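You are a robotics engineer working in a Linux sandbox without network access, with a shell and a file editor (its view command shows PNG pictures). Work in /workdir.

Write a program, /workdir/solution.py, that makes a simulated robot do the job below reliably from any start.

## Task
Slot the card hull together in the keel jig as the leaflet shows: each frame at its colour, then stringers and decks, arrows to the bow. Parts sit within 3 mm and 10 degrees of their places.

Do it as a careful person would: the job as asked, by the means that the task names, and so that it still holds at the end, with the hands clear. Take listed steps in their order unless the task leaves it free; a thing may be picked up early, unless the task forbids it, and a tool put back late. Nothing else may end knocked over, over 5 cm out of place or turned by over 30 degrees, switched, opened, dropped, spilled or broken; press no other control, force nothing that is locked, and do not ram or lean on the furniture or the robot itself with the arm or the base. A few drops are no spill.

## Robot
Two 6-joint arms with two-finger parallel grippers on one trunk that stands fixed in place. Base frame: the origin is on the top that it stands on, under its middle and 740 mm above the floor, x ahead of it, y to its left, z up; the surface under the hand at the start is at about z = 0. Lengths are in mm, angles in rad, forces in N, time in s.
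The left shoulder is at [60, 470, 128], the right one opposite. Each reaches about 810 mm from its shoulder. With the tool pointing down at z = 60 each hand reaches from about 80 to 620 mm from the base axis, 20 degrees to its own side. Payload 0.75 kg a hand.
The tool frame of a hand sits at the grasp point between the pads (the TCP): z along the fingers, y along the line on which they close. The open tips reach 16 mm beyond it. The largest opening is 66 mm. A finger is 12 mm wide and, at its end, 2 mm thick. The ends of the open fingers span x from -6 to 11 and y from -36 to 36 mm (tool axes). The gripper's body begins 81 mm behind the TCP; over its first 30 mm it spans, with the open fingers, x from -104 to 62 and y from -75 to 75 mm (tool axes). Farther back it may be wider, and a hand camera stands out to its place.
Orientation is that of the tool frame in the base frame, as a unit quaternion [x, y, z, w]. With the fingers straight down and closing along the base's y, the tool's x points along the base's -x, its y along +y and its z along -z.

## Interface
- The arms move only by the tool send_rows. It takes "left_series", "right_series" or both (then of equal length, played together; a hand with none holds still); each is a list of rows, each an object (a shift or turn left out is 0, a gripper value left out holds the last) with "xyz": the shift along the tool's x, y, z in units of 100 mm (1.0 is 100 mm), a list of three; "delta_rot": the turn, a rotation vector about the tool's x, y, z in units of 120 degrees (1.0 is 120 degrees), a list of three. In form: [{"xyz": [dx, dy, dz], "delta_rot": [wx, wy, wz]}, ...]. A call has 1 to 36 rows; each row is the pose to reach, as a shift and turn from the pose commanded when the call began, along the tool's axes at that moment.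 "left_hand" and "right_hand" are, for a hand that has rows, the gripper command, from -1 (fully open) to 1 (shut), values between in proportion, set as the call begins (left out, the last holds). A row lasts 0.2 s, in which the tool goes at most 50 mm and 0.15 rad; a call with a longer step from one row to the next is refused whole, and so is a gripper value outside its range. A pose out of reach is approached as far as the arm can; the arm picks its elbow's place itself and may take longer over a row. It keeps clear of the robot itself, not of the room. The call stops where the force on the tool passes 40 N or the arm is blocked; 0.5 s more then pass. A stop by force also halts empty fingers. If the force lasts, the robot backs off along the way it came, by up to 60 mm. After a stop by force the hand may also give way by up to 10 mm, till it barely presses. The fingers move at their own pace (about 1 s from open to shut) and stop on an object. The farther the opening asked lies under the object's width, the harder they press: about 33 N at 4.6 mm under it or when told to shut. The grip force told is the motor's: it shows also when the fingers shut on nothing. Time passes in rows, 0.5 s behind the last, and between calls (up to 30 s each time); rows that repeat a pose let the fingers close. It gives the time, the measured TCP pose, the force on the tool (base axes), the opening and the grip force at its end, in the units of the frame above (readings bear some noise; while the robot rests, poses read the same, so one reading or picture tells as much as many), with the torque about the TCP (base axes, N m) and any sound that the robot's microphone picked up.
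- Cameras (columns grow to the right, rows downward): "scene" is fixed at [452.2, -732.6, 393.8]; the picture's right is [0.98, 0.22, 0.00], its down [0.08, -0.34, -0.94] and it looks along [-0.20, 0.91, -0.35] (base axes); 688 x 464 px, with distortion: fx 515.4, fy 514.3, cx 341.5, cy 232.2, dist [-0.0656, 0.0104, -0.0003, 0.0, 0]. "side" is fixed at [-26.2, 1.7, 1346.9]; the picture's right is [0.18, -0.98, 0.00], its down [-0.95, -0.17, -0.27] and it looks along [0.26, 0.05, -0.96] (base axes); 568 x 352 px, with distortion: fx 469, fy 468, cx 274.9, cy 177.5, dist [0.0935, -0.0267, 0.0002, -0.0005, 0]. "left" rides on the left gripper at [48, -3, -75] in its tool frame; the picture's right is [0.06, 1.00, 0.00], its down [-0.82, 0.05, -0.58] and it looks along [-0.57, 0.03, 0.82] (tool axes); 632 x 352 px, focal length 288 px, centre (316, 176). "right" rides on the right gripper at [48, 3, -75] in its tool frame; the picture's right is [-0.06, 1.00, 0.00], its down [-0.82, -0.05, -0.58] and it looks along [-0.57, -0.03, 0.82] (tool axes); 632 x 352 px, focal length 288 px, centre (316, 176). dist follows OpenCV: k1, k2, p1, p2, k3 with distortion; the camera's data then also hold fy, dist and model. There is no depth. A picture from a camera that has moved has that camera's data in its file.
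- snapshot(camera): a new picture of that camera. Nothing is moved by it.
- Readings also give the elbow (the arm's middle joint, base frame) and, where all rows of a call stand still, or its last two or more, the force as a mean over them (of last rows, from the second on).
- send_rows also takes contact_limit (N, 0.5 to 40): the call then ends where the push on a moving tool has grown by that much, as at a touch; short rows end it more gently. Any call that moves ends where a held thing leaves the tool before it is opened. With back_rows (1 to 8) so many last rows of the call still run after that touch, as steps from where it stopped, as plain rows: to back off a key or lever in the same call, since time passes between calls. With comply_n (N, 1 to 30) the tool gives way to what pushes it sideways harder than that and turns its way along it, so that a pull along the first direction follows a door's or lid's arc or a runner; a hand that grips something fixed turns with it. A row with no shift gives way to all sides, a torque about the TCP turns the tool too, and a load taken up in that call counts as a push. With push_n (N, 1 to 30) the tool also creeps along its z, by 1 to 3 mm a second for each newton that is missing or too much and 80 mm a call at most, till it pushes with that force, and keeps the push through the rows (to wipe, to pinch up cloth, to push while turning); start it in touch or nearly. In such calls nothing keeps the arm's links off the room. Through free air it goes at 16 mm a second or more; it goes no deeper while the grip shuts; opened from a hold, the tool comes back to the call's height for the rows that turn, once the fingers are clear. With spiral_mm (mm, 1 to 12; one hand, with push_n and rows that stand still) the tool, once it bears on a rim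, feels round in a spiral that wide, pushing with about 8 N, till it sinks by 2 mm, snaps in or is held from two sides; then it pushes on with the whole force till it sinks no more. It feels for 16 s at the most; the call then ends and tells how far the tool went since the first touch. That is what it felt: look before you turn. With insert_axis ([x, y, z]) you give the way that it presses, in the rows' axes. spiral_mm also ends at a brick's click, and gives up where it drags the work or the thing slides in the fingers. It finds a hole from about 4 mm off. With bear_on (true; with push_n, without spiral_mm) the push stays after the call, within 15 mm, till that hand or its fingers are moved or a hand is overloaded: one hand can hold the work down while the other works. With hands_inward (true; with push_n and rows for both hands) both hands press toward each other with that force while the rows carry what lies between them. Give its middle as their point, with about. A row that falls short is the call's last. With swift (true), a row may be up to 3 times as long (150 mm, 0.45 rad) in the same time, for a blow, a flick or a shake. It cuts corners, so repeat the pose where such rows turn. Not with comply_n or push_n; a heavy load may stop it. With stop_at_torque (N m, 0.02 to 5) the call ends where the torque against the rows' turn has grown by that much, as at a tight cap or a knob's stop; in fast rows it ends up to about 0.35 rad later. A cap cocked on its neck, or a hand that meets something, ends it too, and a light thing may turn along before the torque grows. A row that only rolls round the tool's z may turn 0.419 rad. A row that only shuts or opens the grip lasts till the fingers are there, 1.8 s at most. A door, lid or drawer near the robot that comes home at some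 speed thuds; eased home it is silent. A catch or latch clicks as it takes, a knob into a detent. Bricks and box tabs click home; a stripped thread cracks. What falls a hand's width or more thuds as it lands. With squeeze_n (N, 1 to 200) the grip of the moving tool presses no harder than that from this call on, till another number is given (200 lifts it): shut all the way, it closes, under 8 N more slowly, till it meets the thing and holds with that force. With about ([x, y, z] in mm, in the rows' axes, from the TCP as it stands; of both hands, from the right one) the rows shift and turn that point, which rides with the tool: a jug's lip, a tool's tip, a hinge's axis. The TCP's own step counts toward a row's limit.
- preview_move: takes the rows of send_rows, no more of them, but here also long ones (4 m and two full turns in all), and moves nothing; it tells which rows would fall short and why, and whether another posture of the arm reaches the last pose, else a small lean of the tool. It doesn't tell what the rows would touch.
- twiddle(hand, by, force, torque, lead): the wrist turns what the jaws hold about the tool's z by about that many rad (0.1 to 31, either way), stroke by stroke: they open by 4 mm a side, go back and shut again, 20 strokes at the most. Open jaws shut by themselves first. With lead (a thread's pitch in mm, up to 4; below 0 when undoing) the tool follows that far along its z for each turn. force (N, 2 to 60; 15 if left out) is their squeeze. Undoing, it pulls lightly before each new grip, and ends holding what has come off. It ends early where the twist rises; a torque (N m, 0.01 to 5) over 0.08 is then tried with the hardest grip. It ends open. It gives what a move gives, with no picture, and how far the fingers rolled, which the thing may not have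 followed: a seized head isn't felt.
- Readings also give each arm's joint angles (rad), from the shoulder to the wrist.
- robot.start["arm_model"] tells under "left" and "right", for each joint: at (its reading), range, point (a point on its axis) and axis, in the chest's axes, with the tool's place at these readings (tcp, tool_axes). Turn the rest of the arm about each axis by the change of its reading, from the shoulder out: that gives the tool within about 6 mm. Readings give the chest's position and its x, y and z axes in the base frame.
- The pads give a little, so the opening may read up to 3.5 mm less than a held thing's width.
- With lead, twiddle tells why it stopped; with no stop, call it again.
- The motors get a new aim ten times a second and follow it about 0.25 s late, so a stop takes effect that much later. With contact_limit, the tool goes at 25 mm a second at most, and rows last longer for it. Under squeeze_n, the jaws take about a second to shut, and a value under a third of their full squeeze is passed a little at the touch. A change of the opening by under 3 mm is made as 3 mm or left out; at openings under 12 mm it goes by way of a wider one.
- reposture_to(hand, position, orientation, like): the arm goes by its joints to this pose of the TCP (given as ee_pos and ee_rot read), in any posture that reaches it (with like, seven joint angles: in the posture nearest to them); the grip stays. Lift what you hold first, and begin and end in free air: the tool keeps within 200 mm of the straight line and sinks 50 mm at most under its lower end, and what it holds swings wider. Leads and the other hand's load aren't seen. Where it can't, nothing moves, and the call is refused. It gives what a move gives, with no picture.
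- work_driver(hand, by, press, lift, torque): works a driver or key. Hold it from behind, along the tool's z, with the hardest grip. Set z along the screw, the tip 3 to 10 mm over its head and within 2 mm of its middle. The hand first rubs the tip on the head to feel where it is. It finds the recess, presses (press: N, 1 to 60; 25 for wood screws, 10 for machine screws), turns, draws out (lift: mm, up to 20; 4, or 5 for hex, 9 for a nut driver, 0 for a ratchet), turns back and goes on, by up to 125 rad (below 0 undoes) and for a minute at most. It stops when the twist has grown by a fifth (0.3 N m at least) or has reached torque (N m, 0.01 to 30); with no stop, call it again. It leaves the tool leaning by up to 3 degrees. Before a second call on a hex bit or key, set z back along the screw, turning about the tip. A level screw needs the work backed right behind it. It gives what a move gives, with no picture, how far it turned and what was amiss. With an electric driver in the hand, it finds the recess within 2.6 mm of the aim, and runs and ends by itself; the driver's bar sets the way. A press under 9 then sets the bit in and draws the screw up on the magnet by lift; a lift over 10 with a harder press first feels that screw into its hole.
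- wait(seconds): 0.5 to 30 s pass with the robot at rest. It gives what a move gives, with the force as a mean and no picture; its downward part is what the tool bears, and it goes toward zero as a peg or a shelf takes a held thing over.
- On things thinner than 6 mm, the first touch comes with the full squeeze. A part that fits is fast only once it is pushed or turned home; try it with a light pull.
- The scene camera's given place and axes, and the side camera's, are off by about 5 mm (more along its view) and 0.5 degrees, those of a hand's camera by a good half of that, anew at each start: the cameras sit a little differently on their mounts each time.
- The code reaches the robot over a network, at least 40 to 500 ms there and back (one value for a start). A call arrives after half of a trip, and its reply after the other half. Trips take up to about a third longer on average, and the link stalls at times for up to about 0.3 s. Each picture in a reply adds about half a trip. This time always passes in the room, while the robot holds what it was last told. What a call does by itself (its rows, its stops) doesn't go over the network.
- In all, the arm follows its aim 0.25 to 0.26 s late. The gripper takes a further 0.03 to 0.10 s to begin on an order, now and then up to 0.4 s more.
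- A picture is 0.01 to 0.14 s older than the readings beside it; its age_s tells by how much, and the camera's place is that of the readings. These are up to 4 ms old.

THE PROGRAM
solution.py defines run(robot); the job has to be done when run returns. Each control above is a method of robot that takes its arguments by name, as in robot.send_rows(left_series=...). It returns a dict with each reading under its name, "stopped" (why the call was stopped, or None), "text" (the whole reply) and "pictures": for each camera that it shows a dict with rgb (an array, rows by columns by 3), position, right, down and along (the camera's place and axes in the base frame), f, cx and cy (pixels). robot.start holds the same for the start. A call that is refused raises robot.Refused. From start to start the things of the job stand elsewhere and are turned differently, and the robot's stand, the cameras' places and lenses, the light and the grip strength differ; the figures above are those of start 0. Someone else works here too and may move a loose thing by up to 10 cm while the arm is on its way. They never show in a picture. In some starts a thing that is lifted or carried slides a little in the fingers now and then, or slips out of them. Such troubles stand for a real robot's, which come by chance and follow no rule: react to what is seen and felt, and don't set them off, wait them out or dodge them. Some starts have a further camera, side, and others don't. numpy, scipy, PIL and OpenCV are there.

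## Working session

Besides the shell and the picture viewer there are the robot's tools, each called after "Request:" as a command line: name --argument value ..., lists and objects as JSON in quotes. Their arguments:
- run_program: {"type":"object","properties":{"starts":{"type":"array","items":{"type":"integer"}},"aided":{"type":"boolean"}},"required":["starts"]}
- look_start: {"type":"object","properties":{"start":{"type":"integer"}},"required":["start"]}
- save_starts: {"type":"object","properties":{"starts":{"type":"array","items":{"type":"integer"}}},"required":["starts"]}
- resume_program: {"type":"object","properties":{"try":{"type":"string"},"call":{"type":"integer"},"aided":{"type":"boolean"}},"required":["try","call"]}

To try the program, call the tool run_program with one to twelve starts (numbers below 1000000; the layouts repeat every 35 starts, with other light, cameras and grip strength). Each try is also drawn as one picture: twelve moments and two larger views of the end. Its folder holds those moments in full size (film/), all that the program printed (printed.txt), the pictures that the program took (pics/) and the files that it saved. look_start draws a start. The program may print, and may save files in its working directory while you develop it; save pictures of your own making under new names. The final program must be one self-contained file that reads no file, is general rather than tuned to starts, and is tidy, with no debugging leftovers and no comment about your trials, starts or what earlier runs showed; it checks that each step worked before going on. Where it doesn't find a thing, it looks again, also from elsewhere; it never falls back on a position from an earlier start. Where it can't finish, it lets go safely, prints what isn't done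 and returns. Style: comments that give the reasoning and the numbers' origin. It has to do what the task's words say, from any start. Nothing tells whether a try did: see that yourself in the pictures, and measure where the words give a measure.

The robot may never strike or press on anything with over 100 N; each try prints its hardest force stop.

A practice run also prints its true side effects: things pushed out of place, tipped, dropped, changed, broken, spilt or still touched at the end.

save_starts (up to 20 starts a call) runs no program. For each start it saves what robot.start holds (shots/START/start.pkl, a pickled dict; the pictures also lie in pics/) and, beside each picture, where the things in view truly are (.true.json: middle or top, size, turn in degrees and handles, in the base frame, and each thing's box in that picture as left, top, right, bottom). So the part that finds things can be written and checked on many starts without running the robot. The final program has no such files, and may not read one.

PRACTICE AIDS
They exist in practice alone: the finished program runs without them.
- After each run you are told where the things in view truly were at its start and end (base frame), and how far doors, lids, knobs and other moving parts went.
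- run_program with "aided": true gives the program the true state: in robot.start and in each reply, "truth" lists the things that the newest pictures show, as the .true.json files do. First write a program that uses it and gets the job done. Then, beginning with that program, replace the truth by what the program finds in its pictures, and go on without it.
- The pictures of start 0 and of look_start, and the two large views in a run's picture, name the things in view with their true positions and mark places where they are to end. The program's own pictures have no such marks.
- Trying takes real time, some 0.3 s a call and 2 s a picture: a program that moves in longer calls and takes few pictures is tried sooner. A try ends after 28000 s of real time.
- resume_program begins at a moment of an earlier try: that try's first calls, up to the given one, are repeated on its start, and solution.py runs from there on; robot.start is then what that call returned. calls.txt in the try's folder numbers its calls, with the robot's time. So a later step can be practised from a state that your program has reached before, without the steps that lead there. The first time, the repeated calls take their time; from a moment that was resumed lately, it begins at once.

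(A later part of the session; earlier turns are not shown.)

Request:
run_program --starts '[101,202,303,404,505,606,707,808,909,1010,1111,1212]'

```text
start 101: the program ran to its end; ended at 1139 s after 639 calls; force stops 0; side effects: none; picture: runs/019_start101/film.png
truly, at the start (base frame, mm): keel middle [523.0, 75.0, 36.0], turned -90.0 degrees; red frame middle [385.0, 30.0, 31.0], turned -90.0 degrees; orange frame middle [385.0, 190.0, 31.0], turned -90.0 degrees; yellow frame middle [385.0, -50.0, 31.0], turned -90.0 degrees; green frame middle [385.0, 110.0, 31.0], turned -90.0 degrees; teal frame middle [385.0, 230.0, 31.0], turned -90.0 degrees; blue frame middle [385.0, -90.0, 31.0], turned -90.0 degrees; purple frame middle [385.0, 150.0, 31.0], turned -90.0 degrees; pink frame middle [385.0, -10.0, 31.0], turned -90.0 degrees; black frame middle [385.0, 70.0, 31.0], turned -90.0 degrees; stringer middle [459.0, 70.0, 14.0], turned -90.0 degrees; stringer middle [491.0, 70.0, 14.0], turned -90.0 degrees; bow deck middle [423.0, -235.0, 10.0], turned -128.0 degrees; fore deck middle [408.0, 358.0, 10.0], turned -60.0 degrees; middle deck middle [182.0, -245.0, 10.0], turned 65.0 degrees; stern deck middle [254.0, 394.0, 10.0], turned 92.0 degrees
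truly, at the end (base frame, mm): keel middle [267.0, 75.0, 44.0], turned -90.0 degrees; red frame middle [267.0, 220.0, 41.0], turned -90.0 degrees; orange frame middle [267.0, 178.0, 41.0], turned -90.0 degrees; yellow frame middle [267.0, 136.0, 41.0], turned -90.0 degrees; green frame middle [267.0, 94.0, 41.0], turned -90.0 degrees; teal frame middle [267.0, 52.0, 41.0], turned -89.0 degrees; blue frame middle [267.0, 10.0, 41.0], turned -90.0 degrees; purple frame middle [267.0, -32.0, 41.0], turned -90.0 degrees; pink frame middle [267.0, -74.0, 41.0], turned -90.0 degrees; black frame middle [267.0, -116.0, 41.0], turned -90.0 degrees; stringer middle [289.0, 30.0, 58.0], turned -90.0 degrees; stringer middle [245.0, 30.0, 58.0], turned -90.0 degrees; bow deck middle [267.0, 232.0, 76.0], turned -90.0 degrees; fore deck middle [267.0, 115.0, 76.0], turned -90.0 degrees; middle deck middle [267.0, 10.0, 76.0], turned -90.0 degrees; stern deck middle [267.0, -84.0, 76.0], turned -90.0 degrees
The hull is built.

start 202: the program ran to its end; ended at 923 s after 602 calls; force stops 0; side effects: none; picture: runs/019_start202/film.png
truly, at the start (base frame, mm): keel middle [523.0, 25.0, 36.0], turned -90.0 degrees; red frame middle [385.0, -20.0, 31.0], turned -90.0 degrees; orange frame middle [385.0, 140.0, 31.0], turned -90.0 degrees; yellow frame middle [385.0, -100.0, 31.0], turned -90.0 degrees; green frame middle [385.0, 60.0, 31.0], turned -90.0 degrees; teal frame middle [385.0, 180.0, 31.0], turned -90.0 degrees; blue frame middle [385.0, -140.0, 31.0], turned -90.0 degrees; purple frame middle [385.0, 100.0, 31.0], turned -90.0 degrees; pink frame middle [385.0, -60.0, 31.0], turned -90.0 degrees; black frame middle [385.0,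 20.0, 31.0], turned -90.0 degrees; stringer middle [459.0, 20.0, 14.0], turned -90.0 degrees; stringer middle [491.0, 20.0, 14.0], turned -90.0 degrees; bow deck middle [369.0, -236.0, 10.0], turned -142.0 degrees; fore deck middle [425.0, 283.0, 10.0], turned -179.0 degrees; middle deck middle [170.0, -114.0, 10.0], turned 53.0 degrees; stern deck middle [171.0, 329.0, 10.0], turned 64.0 degrees
truly, at the end (base frame, mm): keel middle [267.0, 26.0, 44.0], turned -90.0 degrees; red frame middle [267.0, 171.0, 41.0], turned -90.0 degrees; orange frame middle [267.0, 129.0, 41.0], turned -90.0 degrees; yellow frame middle [267.0, 87.0, 41.0], turned -88.0 degrees; green frame middle [267.0, 45.0, 41.0], turned -89.0 degrees; teal frame middle [267.0, 3.0, 41.0], turned -89.0 degrees; blue frame middle [267.0, -39.0, 41.0], turned -89.0 degrees; purple frame middle [267.0, -81.0, 41.0], turned -89.0 degrees; pink frame middle [267.0, -123.0, 41.0], turned -90.0 degrees; black frame middle [267.0, -165.0, 41.0], turned -90.0 degrees; stringer middle [289.0, -17.0, 58.0], turned -90.0 degrees; stringer middle [245.0, -19.0, 58.0], turned -90.0 degrees; bow deck middle [267.0, 182.0, 76.0], turned -90.0 degrees; fore deck middle [267.0, 65.0, 76.0], turned -90.0 degrees; middle deck middle [267.0, -39.0, 76.0], turned -90.0 degrees; stern deck middle [267.0, -133.0, 76.0], turned -91.0 degrees
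The hull is built.

start 303: the program ran to its end; ended at 866 s after 573 calls; force stops 0; side effects: none; picture: runs/019_start303/film.png
truly, at the start (base frame, mm): keel middle [523.0, 75.0, 36.0], turned -90.0 degrees; red frame middle [385.0, 30.0, 31.0], turned -90.0 degrees; orange frame middle [385.0, 190.0, 31.0], turned -90.0 degrees; yellow frame middle [385.0, -50.0, 31.0], turned -90.0 degrees; green frame middle [385.0, 110.0, 31.0], turned -90.0 degrees; teal frame middle [385.0, 230.0, 31.0], turned -90.0 degrees; blue frame middle [385.0, -90.0, 31.0], turned -90.0 degrees; purple frame middle [385.0, 150.0, 31.0], turned -90.0 degrees; pink frame middle [385.0, -10.0, 31.0], turned -90.0 degrees; black frame middle [385.0, 70.0, 31.0], turned -90.0 degrees; stringer middle [459.0, 70.0, 14.0], turned -90.0 degrees; stringer middle [491.0, 70.0, 14.0], turned -90.0 degrees; bow deck middle [372.0, -227.0, 10.0], turned 79.0 degrees; fore deck middle [359.0, 332.0, 10.0], turned 105.0 degrees; middle deck middle [134.0, -202.0, 10.0], turned -93.0 degrees; stern deck middle [157.0, 261.0, 10.0], turned -85.0 degrees
truly, at the end (base frame, mm): keel middle [267.0, 75.0, 44.0], turned -90.0 degrees; red frame middle [267.0, 220.0, 41.0], turned -90.0 degrees; orange frame middle [267.0, 178.0, 41.0], turned -90.0 degrees; yellow frame middle [267.0, 136.0, 41.0], turned -90.0 degrees; green frame middle [267.0, 94.0, 41.0], turned -90.0 degrees; teal frame middle [267.0, 52.0, 41.0], turned -91.0 degrees; blue frame middle [267.0, 10.0, 41.0], turned -90.0 degrees; purple frame middle [267.0, -32.0, 41.0], turned -90.0 degrees; pink frame middle [267.0, -74.0, 41.0], turned -89.0 degrees; black frame middle [267.0, -116.0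, 41.0], turned -90.0 degrees; stringer middle [289.0, 32.0, 58.0], turned -90.0 degrees; stringer middle [245.0, 31.0, 58.0], turned -90.0 degrees; bow deck middle [267.0, 231.0, 76.0], turned -90.0 degrees; fore deck middle [267.0, 115.0, 76.0], turned -90.0 degrees; middle deck middle [267.0, 10.0, 76.0], turned -90.0 degrees; stern deck middle [267.0, -84.0, 76.0], turned -90.0 degrees
The hull is built.

start 404: the program ran to its end; ended at 944 s after 609 calls; force stops 0; side effects: none; picture: runs/019_start404/film.png
truly, at the start (base frame, mm): keel middle [523.0, 25.0, 36.0], turned -90.0 degrees; red frame middle [385.0, -20.0, 31.0], turned -90.0 degrees; orange frame middle [385.0, 140.0, 31.0], turned -90.0 degrees; yellow frame middle [385.0, -100.0, 31.0], turned -90.0 degrees; green frame middle [385.0, 60.0, 31.0], turned -90.0 degrees; teal frame middle [385.0, 180.0, 31.0], turned -90.0 degrees; blue frame middle [385.0, -140.0, 31.0], turned -90.0 degrees; purple frame middle [385.0, 100.0, 31.0], turned -90.0 degrees; pink frame middle [385.0, -60.0, 31.0], turned -90.0 degrees; black frame middle [385.0, 20.0, 31.0], turned -90.0 degrees; stringer middle [459.0, 20.0, 14.0], turned -90.0 degrees; stringer middle [491.0, 20.0, 14.0], turned -90.0 degrees; bow deck middle [439.0, -220.0, 10.0], turned -70.0 degrees; fore deck middle [458.0, 331.0, 10.0], turned 96.0 degrees; middle deck middle [109.0, -260.0, 10.0], turned -88.0 degrees; stern deck middle [248.0, 319.0, 10.0], turned -138.0 degrees
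truly, at the end (base frame, mm): keel middle [267.0, 24.0, 44.0], turned -90.0 degrees; red frame middle [267.0, 170.0, 41.0], turned -90.0 degrees; orange frame middle [267.0, 128.0, 41.0], turned -90.0 degrees; yellow frame middle [267.0, 85.0, 41.0], turned -90.0 degrees; green frame middle [267.0, 43.0, 41.0], turned -90.0 degrees; teal frame middle [267.0, 1.0, 41.0], turned -90.0 degrees; blue frame middle [267.0, -41.0, 41.0], turned -90.0 degrees; purple frame middle [267.0, -83.0, 41.0], turned -90.0 degrees; pink frame middle [267.0, -125.0, 41.0], turned -90.0 degrees; black frame middle [267.0, -166.0, 41.0], turned -91.0 degrees; stringer middle [289.0, -20.0, 58.0], turned -90.0 degrees; stringer middle [245.0, -22.0, 58.0], turned -90.0 degrees; bow deck middle [267.0, 180.0, 76.0], turned -90.0 degrees; fore deck middle [267.0, 65.0, 76.0], turned -90.0 degrees; middle deck middle [267.0, -41.0, 76.0], turned -90.0 degrees; stern deck middle [267.0, -135.0, 76.0], turned -90.0 degrees
The hull is built.

start 505: the program ran to its end; ended at 958 s after 598 calls; force stops 0; side effects: none; picture: runs/019_start505/film.png
truly, at the start (base frame, mm): keel middle [523.0, 75.0, 36.0], turned -90.0 degrees; red frame middle [385.0, 30.0, 31.0], turned -90.0 degrees; orange frame middle [385.0, 190.0, 31.0], turned -90.0 degrees; yellow frame middle [385.0, -50.0, 31.0], turned -90.0 degrees; green frame middle [385.0, 110.0, 31.0], turned -90.0 degrees; teal frame middle [385.0, 230.0, 31.0], turned -90.0 degrees; blue frame middle [385.0, -90.0, 31.0], turned -90.0 degrees; purple frame middle [385.0, 150.0, 31.0], turned -90.0 degrees; pink frame middle [385.0, -10.0, 31.0], turned -90.0 degrees; black frame middle [385.0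, 70.0, 31.0], turned -90.0 degrees; stringer middle [459.0, 70.0, 14.0], turned -90.0 degrees; stringer middle [491.0, 70.0, 14.0], turned -90.0 degrees; bow deck middle [469.0, -247.0, 10.0], turned -128.0 degrees; fore deck middle [378.0, 386.0, 10.0], turned 30.0 degrees; middle deck middle [289.0, -251.0, 10.0], turned 67.0 degrees; stern deck middle [139.0, 255.0, 10.0], turned -167.0 degrees
truly, at the end (base frame, mm): keel middle [267.0, 75.0, 44.0], turned -90.0 degrees; red frame middle [267.0, 220.0, 41.0], turned -90.0 degrees; orange frame middle [267.0, 178.0, 41.0], turned -90.0 degrees; yellow frame middle [267.0, 136.0, 41.0], turned -91.0 degrees; green frame middle [267.0, 94.0, 41.0], turned -92.0 degrees; teal frame middle [267.0, 52.0, 41.0], turned -91.0 degrees; blue frame middle [267.0, 10.0, 41.0], turned -91.0 degrees; purple frame middle [267.0, -32.0, 41.0], turned -90.0 degrees; pink frame middle [267.0, -74.0, 41.0], turned -89.0 degrees; black frame middle [267.0, -116.0, 41.0], turned -90.0 degrees; stringer middle [289.0, 31.0, 58.0], turned -90.0 degrees; stringer middle [245.0, 31.0, 58.0], turned -90.0 degrees; bow deck middle [267.0, 231.0, 76.0], turned -90.0 degrees; fore deck middle [267.0, 114.0, 76.0], turned -90.0 degrees; middle deck middle [267.0, 10.0, 76.0], turned -90.0 degrees; stern deck middle [267.0, -84.0, 76.0], turned -90.0 degrees
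A step failed: the stern deck is not where it was.
The hull is built.

start 606: the program ran to its end; ended at 763 s after 561 calls; force stops 0; side effects: none; picture: runs/019_start606/film.png
truly, at the start (base frame, mm): keel middle [523.0, 125.0, 36.0], turned -90.0 degrees; red frame middle [385.0, 80.0, 31.0], turned -90.0 degrees; orange frame middle [385.0, 240.0, 31.0], turned -90.0 degrees; yellow frame middle [385.0, 0.0, 31.0], turned -90.0 degrees; green frame middle [385.0, 160.0, 31.0], turned -90.0 degrees; teal frame middle [385.0, 280.0, 31.0], turned -90.0 degrees; blue frame middle [385.0, -40.0, 31.0], turned -90.0 degrees; purple frame middle [385.0, 200.0, 31.0], turned -90.0 degrees; pink frame middle [385.0, 40.0, 31.0], turned -90.0 degrees; black frame middle [385.0, 120.0, 31.0], turned -90.0 degrees; stringer middle [459.0, 120.0, 14.0], turned -90.0 degrees; stringer middle [491.0, 120.0, 14.0], turned -90.0 degrees; bow deck middle [432.0, -119.0, 10.0], turned -126.0 degrees; fore deck middle [398.0, 387.0, 10.0], turned 173.0 degrees; middle deck middle [148.0, -145.0, 10.0], turned 6.0 degrees; stern deck middle [208.0, 389.0, 10.0], turned 137.0 degrees
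truly, at the end (base frame, mm): keel middle [267.0, 125.0, 44.0], turned -90.0 degrees; red frame middle [267.0, 270.0, 41.0], turned -90.0 degrees; orange frame middle [267.0, 228.0, 41.0], turned -90.0 degrees; yellow frame middle [267.0, 186.0, 41.0], turned -87.0 degrees; green frame middle [267.0, 144.0, 41.0], turned -88.0 degrees; teal frame middle [267.0, 102.0, 41.0], turned -89.0 degrees; blue frame middle [267.0, 60.0, 41.0], turned -90.0 degrees; purple frame middle [267.0, 18.0, 41.0], turned -90.0 degrees; pink frame middle [267.0, -24.0, 41.0], turned -89.0 degrees; black frame middle [267.0, -66.0, 41.0], turned -90.0 degrees; stringer middle [289.0, 82.0, 58.0], turned -90.0 degrees; stringer middle [245.0, 82.0, 58.0], turned -90.0 degrees; bow deck middle [267.0, 281.0, 76.0], turned -90.0 degrees; fore deck middle [267.0, 165.0, 76.0], turned -90.0 degrees; middle deck middle [267.0, 59.0, 76.0], turned -90.0 degrees; stern deck middle [268.0, -34.0, 76.0], turned -90.0 degrees
The hull is built.

start 707: the program ran to its end; ended at 1242 s after 766 calls; force stops 3, the hardest at 44 N; side effects: none; picture: runs/019_start707/film.png
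truly, at the start (base frame, mm): keel middle [523.0, 75.0, 36.0], turned -90.0 degrees; red frame middle [385.0, 30.0, 31.0], turned -90.0 degrees; orange frame middle [385.0, 190.0, 31.0], turned -90.0 degrees; yellow frame middle [385.0, -50.0, 31.0], turned -90.0 degrees; green frame middle [385.0, 110.0, 31.0], turned -90.0 degrees; teal frame middle [385.0, 230.0, 31.0], turned -90.0 degrees; blue frame middle [385.0, -90.0, 31.0], turned -90.0 degrees; purple frame middle [385.0, 150.0, 31.0], turned -90.0 degrees; pink frame middle [385.0, -10.0, 31.0], turned -90.0 degrees; black frame middle [385.0, 70.0, 31.0], turned -90.0 degrees; stringer middle [459.0, 70.0, 14.0], turned -90.0 degrees; stringer middle [491.0, 70.0, 14.0], turned -90.0 degrees; bow deck middle [322.0, -189.0, 10.0], turned 73.0 degrees; fore deck middle [392.0, 401.0, 10.0], turned 84.0 degrees; middle deck middle [160.0, -92.0, 10.0], turned 93.0 degrees; stern deck middle [218.0, 418.0, 10.0], turned -43.0 degrees
truly, at the end (base frame, mm): keel middle [267.0, 75.0, 44.0], turned -90.0 degrees; red frame middle [267.0, 220.0, 41.0], turned -90.0 degrees; orange frame middle [267.0, 178.0, 41.0], turned -92.0 degrees; yellow frame middle [267.0, 136.0, 41.0], turned -90.0 degrees; green frame middle [267.0, 95.0, 41.0], turned -90.0 degrees; teal frame middle [267.0, 53.0, 41.0], turned -90.0 degrees; blue frame middle [267.0, 10.0, 41.0], turned -92.0 degrees; purple frame middle [267.0, -32.0, 41.0], turned -92.0 degrees; pink frame middle [267.0, -74.0, 41.0], turned -93.0 degrees; black frame middle [267.0, -116.0, 41.0], turned -90.0 degrees; stringer middle [289.0, 31.0, 58.0], turned -90.0 degrees; stringer middle [245.0, 32.0, 58.0], turned -90.0 degrees; bow deck middle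 [267.0, 231.0, 76.0], turned -90.0 degrees; fore deck middle [267.0, 116.0, 76.0], turned -90.0 degrees; middle deck middle [267.0, 11.0, 76.0], turned -90.0 degrees; stern deck middle [267.0, -83.0, 76.0], turned -90.0 degrees
A step failed: the left arm does not reach.
A step failed: the left arm finds no way.
A step failed: the left arm stopped: stopped in row 10 (left hand): the force on the tool passed its limit at 40 N (the readings are from after the stop); the commanded pose is now the measured one.
A step failed: the left arm finds no way.
A step failed: the left arm stopped: stopped in row 9 (left hand): the force on the tool passed its limit at 44 N (the readings are from after the stop); the commanded pose is now the measured one.
A step failed: the left arm finds no way.
A step failed: the left arm stopped: stopped in row 9 (left hand): the force on the tool passed its limit at 40 N (the readings are from after the stop); the commanded pose is now the measured one.
A step failed: the stern deck is nowhere to be seen.
A step failed: the stern deck is nowhere to be seen.
The hull is built.

start 808: the program ran to its end; ended at 1021 s after 644 calls; force stops 0; side effects: none; picture: runs/019_start808/film.png
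truly, at the start (base frame, mm): keel middle [473.0, 25.0, 36.0], turned -90.0 degrees; red frame middle [335.0, -20.0, 31.0], turned -90.0 degrees; orange frame middle [335.0, 140.0, 31.0], turned -90.0 degrees; yellow frame middle [335.0, -100.0, 31.0], turned -90.0 degrees; green frame middle [335.0, 60.0, 31.0], turned -90.0 degrees; teal frame middle [335.0, 180.0, 31.0], turned -90.0 degrees; blue frame middle [335.0, -140.0, 31.0], turned -90.0 degrees; purple frame middle [335.0, 100.0, 31.0], turned -90.0 degrees; pink frame middle [335.0, -60.0, 31.0], turned -90.0 degrees; black frame middle [335.0, 20.0, 31.0], turned -90.0 degrees; stringer middle [409.0, 20.0, 14.0], turned -90.0 degrees; stringer middle [441.0, 20.0, 14.0], turned -90.0 degrees; bow deck middle [415.0, -253.0, 10.0], turned -90.0 degrees; fore deck middle [422.0, 339.0, 10.0], turned -13.0 degrees; middle deck middle [202.0, -298.0, 10.0], turned 104.0 degrees; stern deck middle [168.0, 317.0, 10.0], turned 33.0 degrees
truly, at the end (base frame, mm): keel middle [217.0, 25.0, 44.0], turned -90.0 degrees; red frame middle [217.0, 170.0, 41.0], turned -90.0 degrees; orange frame middle [217.0, 128.0, 41.0], turned -90.0 degrees; yellow frame middle [217.0, 86.0, 41.0], turned -91.0 degrees; green frame middle [217.0, 44.0, 41.0], turned -91.0 degrees; teal frame middle [217.0, 2.0, 41.0], turned -91.0 degrees; blue frame middle [217.0, -40.0, 41.0], turned -90.0 degrees; purple frame middle [217.0, -82.0, 41.0], turned -91.0 degrees; pink frame middle [217.0, -124.0, 41.0], turned -90.0 degrees; black frame middle [217.0, -166.0, 41.0], turned -90.0 degrees; stringer middle [239.0, -18.0, 58.0], turned -90.0 degrees; stringer middle [195.0, -18.0, 58.0], turned -90.0 degrees; bow deck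 middle [217.0, 181.0, 76.0], turned -90.0 degrees; fore deck middle [217.0, 65.0, 76.0], turned -90.0 degrees; middle deck middle [217.0, -40.0, 76.0], turned -90.0 degrees; stern deck middle [217.0, -133.0, 76.0], turned -90.0 degrees
The hull is built.

start 909: the program ran to its end; ended at 952 s after 652 calls; force stops 0; side effects: none; picture: runs/019_start909/film.png
truly, at the start (base frame, mm): keel middle [523.0, 75.0, 36.0], turned -90.0 degrees; red frame middle [385.0, 30.0, 31.0], turned -90.0 degrees; orange frame middle [385.0, 190.0, 31.0], turned -90.0 degrees; yellow frame middle [385.0, -50.0, 31.0], turned -90.0 degrees; green frame middle [385.0, 110.0, 31.0], turned -90.0 degrees; teal frame middle [385.0, 230.0, 31.0], turned -90.0 degrees; blue frame middle [385.0, -90.0, 31.0], turned -90.0 degrees; purple frame middle [385.0, 150.0, 31.0], turned -90.0 degrees; pink frame middle [385.0, -10.0, 31.0], turned -90.0 degrees; black frame middle [385.0, 70.0, 31.0], turned -90.0 degrees; stringer middle [459.0, 70.0, 14.0], turned -90.0 degrees; stringer middle [491.0, 70.0, 14.0], turned -90.0 degrees; bow deck middle [348.0, -202.0, 10.0], turned 55.0 degrees; fore deck middle [411.0, 399.0, 10.0], turned -12.0 degrees; middle deck middle [120.0, -149.0, 10.0], turned 154.0 degrees; stern deck middle [124.0, 176.0, 10.0], turned 1.0 degrees
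truly, at the end (base frame, mm): keel middle [267.0, 74.0, 44.0], turned -90.0 degrees; red frame middle [267.0, 219.0, 41.0], turned -90.0 degrees; orange frame middle [267.0, 177.0, 41.0], turned -90.0 degrees; yellow frame middle [267.0, 135.0, 41.0], turned -90.0 degrees; green frame middle [267.0, 93.0, 41.0], turned -90.0 degrees; teal frame middle [267.0, 52.0, 41.0], turned -90.0 degrees; blue frame middle [267.0, 10.0, 41.0], turned -90.0 degrees; purple frame middle [267.0, -33.0, 41.0], turned -91.0 degrees; pink frame middle [267.0, -75.0, 41.0], turned -91.0 degrees; black frame middle [267.0, -116.0, 41.0], turned -90.0 degrees; stringer middle [289.0, 31.0, 58.0], turned -90.0 degrees; stringer middle [245.0, 31.0, 58.0], turned -90.0 degrees; bow deck middle [267.0, 230.0, 76.0], turned -90.0 degrees; fore deck middle [267.0, 115.0, 76.0], turned -90.0 degrees; middle deck middle [267.0, 10.0, 76.0], turned -90.0 degrees; stern deck middle [267.0, -84.0, 76.0], turned -90.0 degrees
The hull is built.

start 1010: the program ran to its end; ended at 1056 s after 654 calls; force stops 0; side effects: none; picture: runs/019_start1010/film.png
truly, at the start (base frame, mm): keel middle [473.0, 75.0, 36.0], turned -90.0 degrees; red frame middle [335.0, 30.0, 31.0], turned -90.0 degrees; orange frame middle [335.0, 190.0, 31.0], turned -90.0 degrees; yellow frame middle [335.0, -50.0, 31.0], turned -90.0 degrees; green frame middle [335.0, 110.0, 31.0], turned -90.0 degrees; teal frame middle [335.0, 230.0, 31.0], turned -90.0 degrees; blue frame middle [335.0, -90.0, 31.0], turned -90.0 degrees; purple frame middle [335.0, 150.0, 31.0], turned -90.0 degrees; pink frame middle [335.0, -10.0, 31.0], turned -90.0 degrees; black frame middle [335.0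, 70.0, 31.0], turned -90.0 degrees; stringer middle [409.0, 70.0, 14.0], turned -90.0 degrees; stringer middle [455.0, 77.0, 14.0], turned -90.0 degrees; bow deck middle [472.0, -245.0, 10.0], turned 167.0 degrees; fore deck middle [333.0, 458.0, 10.0], turned -111.0 degrees; middle deck middle [240.0, -221.0, 10.0], turned -99.0 degrees; stern deck middle [79.0, 268.0, 10.0], turned 103.0 degrees
truly, at the end (base frame, mm): keel middle [217.0, 75.0, 44.0], turned -90.0 degrees; red frame middle [217.0, 220.0, 41.0], turned -90.0 degrees; orange frame middle [217.0, 178.0, 41.0], turned -90.0 degrees; yellow frame middle [217.0, 136.0, 41.0], turned -90.0 degrees; green frame middle [217.0, 94.0, 41.0], turned -90.0 degrees; teal frame middle [217.0, 52.0, 41.0], turned -90.0 degrees; blue frame middle [217.0, 10.0, 41.0], turned -90.0 degrees; purple frame middle [217.0, -32.0, 41.0], turned -89.0 degrees; pink frame middle [217.0, -74.0, 41.0], turned -90.0 degrees; black frame middle [217.0, -116.0, 41.0], turned -90.0 degrees; stringer middle [239.0, 31.0, 58.0], turned -90.0 degrees; stringer middle [195.0, 31.0, 58.0], turned -90.0 degrees; bow deck middle [217.0, 231.0, 76.0], turned -90.0 degrees; fore deck middle [217.0, 115.0, 76.0], turned -90.0 degrees; middle deck middle [217.0, 11.0, 76.0], turned -90.0 degrees; stern deck middle [218.0, -83.0, 76.0], turned -90.0 degrees
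The hull is built.

start 1111: the program ran to its end; ended at 768 s after 517 calls; force stops 0; side effects: none; picture: runs/019_start1111/film.png
truly, at the start (base frame, mm): keel middle [473.0, 125.0, 36.0], turned -90.0 degrees; red frame middle [335.0, 80.0, 31.0], turned -90.0 degrees; orange frame middle [335.0, 240.0, 31.0], turned -90.0 degrees; yellow frame middle [335.0, 0.0, 31.0], turned -90.0 degrees; green frame middle [335.0, 160.0, 31.0], turned -90.0 degrees; teal frame middle [335.0, 280.0, 31.0], turned -90.0 degrees; blue frame middle [335.0, -40.0, 31.0], turned -90.0 degrees; purple frame middle [335.0, 200.0, 31.0], turned -90.0 degrees; pink frame middle [335.0, 40.0, 31.0], turned -90.0 degrees; black frame middle [335.0, 120.0, 31.0], turned -90.0 degrees; stringer middle [409.0, 120.0, 14.0], turned -90.0 degrees; stringer middle [441.0, 120.0, 14.0], turned -90.0 degrees; bow deck middle [431.0, -179.0, 10.0], turned 148.0 degrees; fore deck middle [341.0, 413.0, 10.0], turned -173.0 degrees; middle deck middle [78.0, -128.0, 10.0], turned 125.0 degrees; stern deck middle [21.0, 216.0, 10.0], turned 110.0 degrees
truly, at the end (base frame, mm): keel middle [217.0, 124.0, 44.0], turned -90.0 degrees; red frame middle [217.0, 269.0, 41.0], turned -90.0 degrees; orange frame middle [217.0, 227.0, 41.0], turned -90.0 degrees; yellow frame middle [217.0, 185.0, 41.0], turned -90.0 degrees; green frame middle [217.0, 143.0, 41.0], turned -90.0 degrees; teal frame middle [217.0, 101.0, 41.0], turned -90.0 degrees; blue frame middle [217.0, 60.0, 41.0], turned -90.0 degrees; purple frame middle [217.0, 17.0, 41.0], turned -90.0 degrees; pink frame middle [217.0, -25.0, 41.0], turned -90.0 degrees; black frame middle [217.0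, -67.0, 41.0], turned -90.0 degrees; stringer middle [239.0, 81.0, 58.0], turned -90.0 degrees; stringer middle [195.0, 79.0, 58.0], turned -90.0 degrees; bow deck middle [217.0, 280.0, 76.0], turned -90.0 degrees; fore deck middle [216.0, 164.0, 76.0], turned -90.0 degrees; middle deck middle [216.0, 59.0, 76.0], turned -90.0 degrees; stern deck middle [217.0, -35.0, 76.0], turned -90.0 degrees
A step failed: the cameras do not make out the bow deck in the hand.
A step failed: the fore deck is not where it was.
The hull is built.

start 1212: the program ran to its end; ended at 1808 s after 958 calls; force stops 1, the hardest at 40 N; side effects: none; picture: runs/019_start1212/film.png
truly, at the start (base frame, mm): keel middle [523.0, 75.0, 36.0], turned -90.0 degrees; red frame middle [385.0, 30.0, 31.0], turned -90.0 degrees; orange frame middle [385.0, 190.0, 31.0], turned -90.0 degrees; yellow frame middle [385.0, -50.0, 31.0], turned -90.0 degrees; green frame middle [385.0, 110.0, 31.0], turned -90.0 degrees; teal frame middle [385.0, 230.0, 31.0], turned -90.0 degrees; blue frame middle [385.0, -90.0, 31.0], turned -90.0 degrees; purple frame middle [385.0, 150.0, 31.0], turned -90.0 degrees; pink frame middle [385.0, -10.0, 31.0], turned -90.0 degrees; black frame middle [385.0, 70.0, 31.0], turned -90.0 degrees; stringer middle [459.0, 70.0, 14.0], turned -90.0 degrees; stringer middle [491.0, 70.0, 14.0], turned -90.0 degrees; bow deck middle [427.0, -163.0, 10.0], turned -22.0 degrees; fore deck middle [387.0, 351.0, 10.0], turned 27.0 degrees; middle deck middle [104.0, -167.0, 10.0], turned 152.0 degrees; stern deck middle [207.0, 486.0, 10.0], turned 149.0 degrees
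truly, at the end (base frame, mm): keel middle [268.0, 74.0, 44.0], turned -90.0 degrees; red frame middle [268.0, 219.0, 41.0], turned -90.0 degrees; orange frame middle [268.0, 177.0, 41.0], turned -90.0 degrees; yellow frame middle [268.0, 135.0, 41.0], turned -90.0 degrees; green frame middle [268.0, 93.0, 41.0], turned -90.0 degrees; teal frame middle [268.0, 51.0, 41.0], turned -90.0 degrees; blue frame middle [268.0, 9.0, 41.0], turned -90.0 degrees; purple frame middle [268.0, -33.0, 41.0], turned -90.0 degrees; pink frame middle [268.0, -75.0, 41.0], turned -90.0 degrees; black frame middle [268.0, -117.0, 41.0], turned -90.0 degrees; stringer middle [291.0, 30.0, 57.0], turned -90.0 degrees; stringer middle [247.0, 29.0, 59.0], turned -90.0 degrees; bow deck middle [269.0, 230.0, 76.0], turned -90.0 degrees; fore deck middle [270.0, 114.0, 76.0], turned -90.0 degrees; middle deck middle [269.0, 9.0, 76.0], turned -90.0 degrees; stern deck middle [341.0, 95.0, 61.0], turned -141.0 degrees
A step failed: the left arm stopped: stopped in row 22 (left hand): the force on the tool passed its limit at 40 N (the readings are from after the stop); the commanded pose is now the measured one.
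A step failed: the stern deck is nowhere to be seen.
A step failed: the stern deck is nowhere to be seen.
A step failed: the stern deck is nowhere to be seen.
A step failed: the stern deck is nowhere to be seen.
A step failed: the stern deck is nowhere to be seen.
A step failed: the stern deck is nowhere to be seen.
A step failed: the stern deck is nowhere to be seen.
A step failed: the stern deck is nowhere to be seen.
A step failed: the stern deck is nowhere to be seen.
A step failed: the stern deck cannot be put in its place.
Not in place: stern deck.
```

```bash
cd /workdir && ls && wc -l src/*.py && ls runs | tail -30 && cat build.sh mkdev.sh
```

```text
build.sh
dev
g
mkdev.sh
mont.py
pics
runs
shots
solution.py
src
src_006
src_013
src_015
src_016
start0
v
   99 src/a_head.py
  194 src/b_models.py
  163 src/c_view.py
  290 src/d_world.py
  174 src/e_hand.py
  139 src/f_room.py
  128 src/g_rig.py
  114 src/h_find.py
  161 src/i_parts.py
  480 src/j_job.py
 1942 total
016_start22
016_start23
016_start24
016_start25
016_start26
016_start27
016_start28
016_start31
016_start33
016_start34
016_start6
017_start22
018_start0
018_start23
018_start25
018_start26
018_start27
018_start30
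019_start101
019_start1010
019_start1111
019_start1212
019_start202
019_start303
019_start404
019_start505
019_start606
019_start707
019_start808
019_start909
#!/bin/sh
cat /workdir/src/[a-z]_*.py > /workdir/dev/hull.py
#!/bin/sh
# solution.py = the program + a logging wrapper (development only)
/workdir/build.sh
{ cat /workdir/dev/hull.py; cat <<'X'


import sys, types; sys.path.insert(0, '/workdir/dev'); import wrap; cv2.setNumThreads(1)
_H = types.SimpleNamespace(**globals())
def run(robot): wrap.main(_H, robot)
X
} > /workdir/solution.py
```

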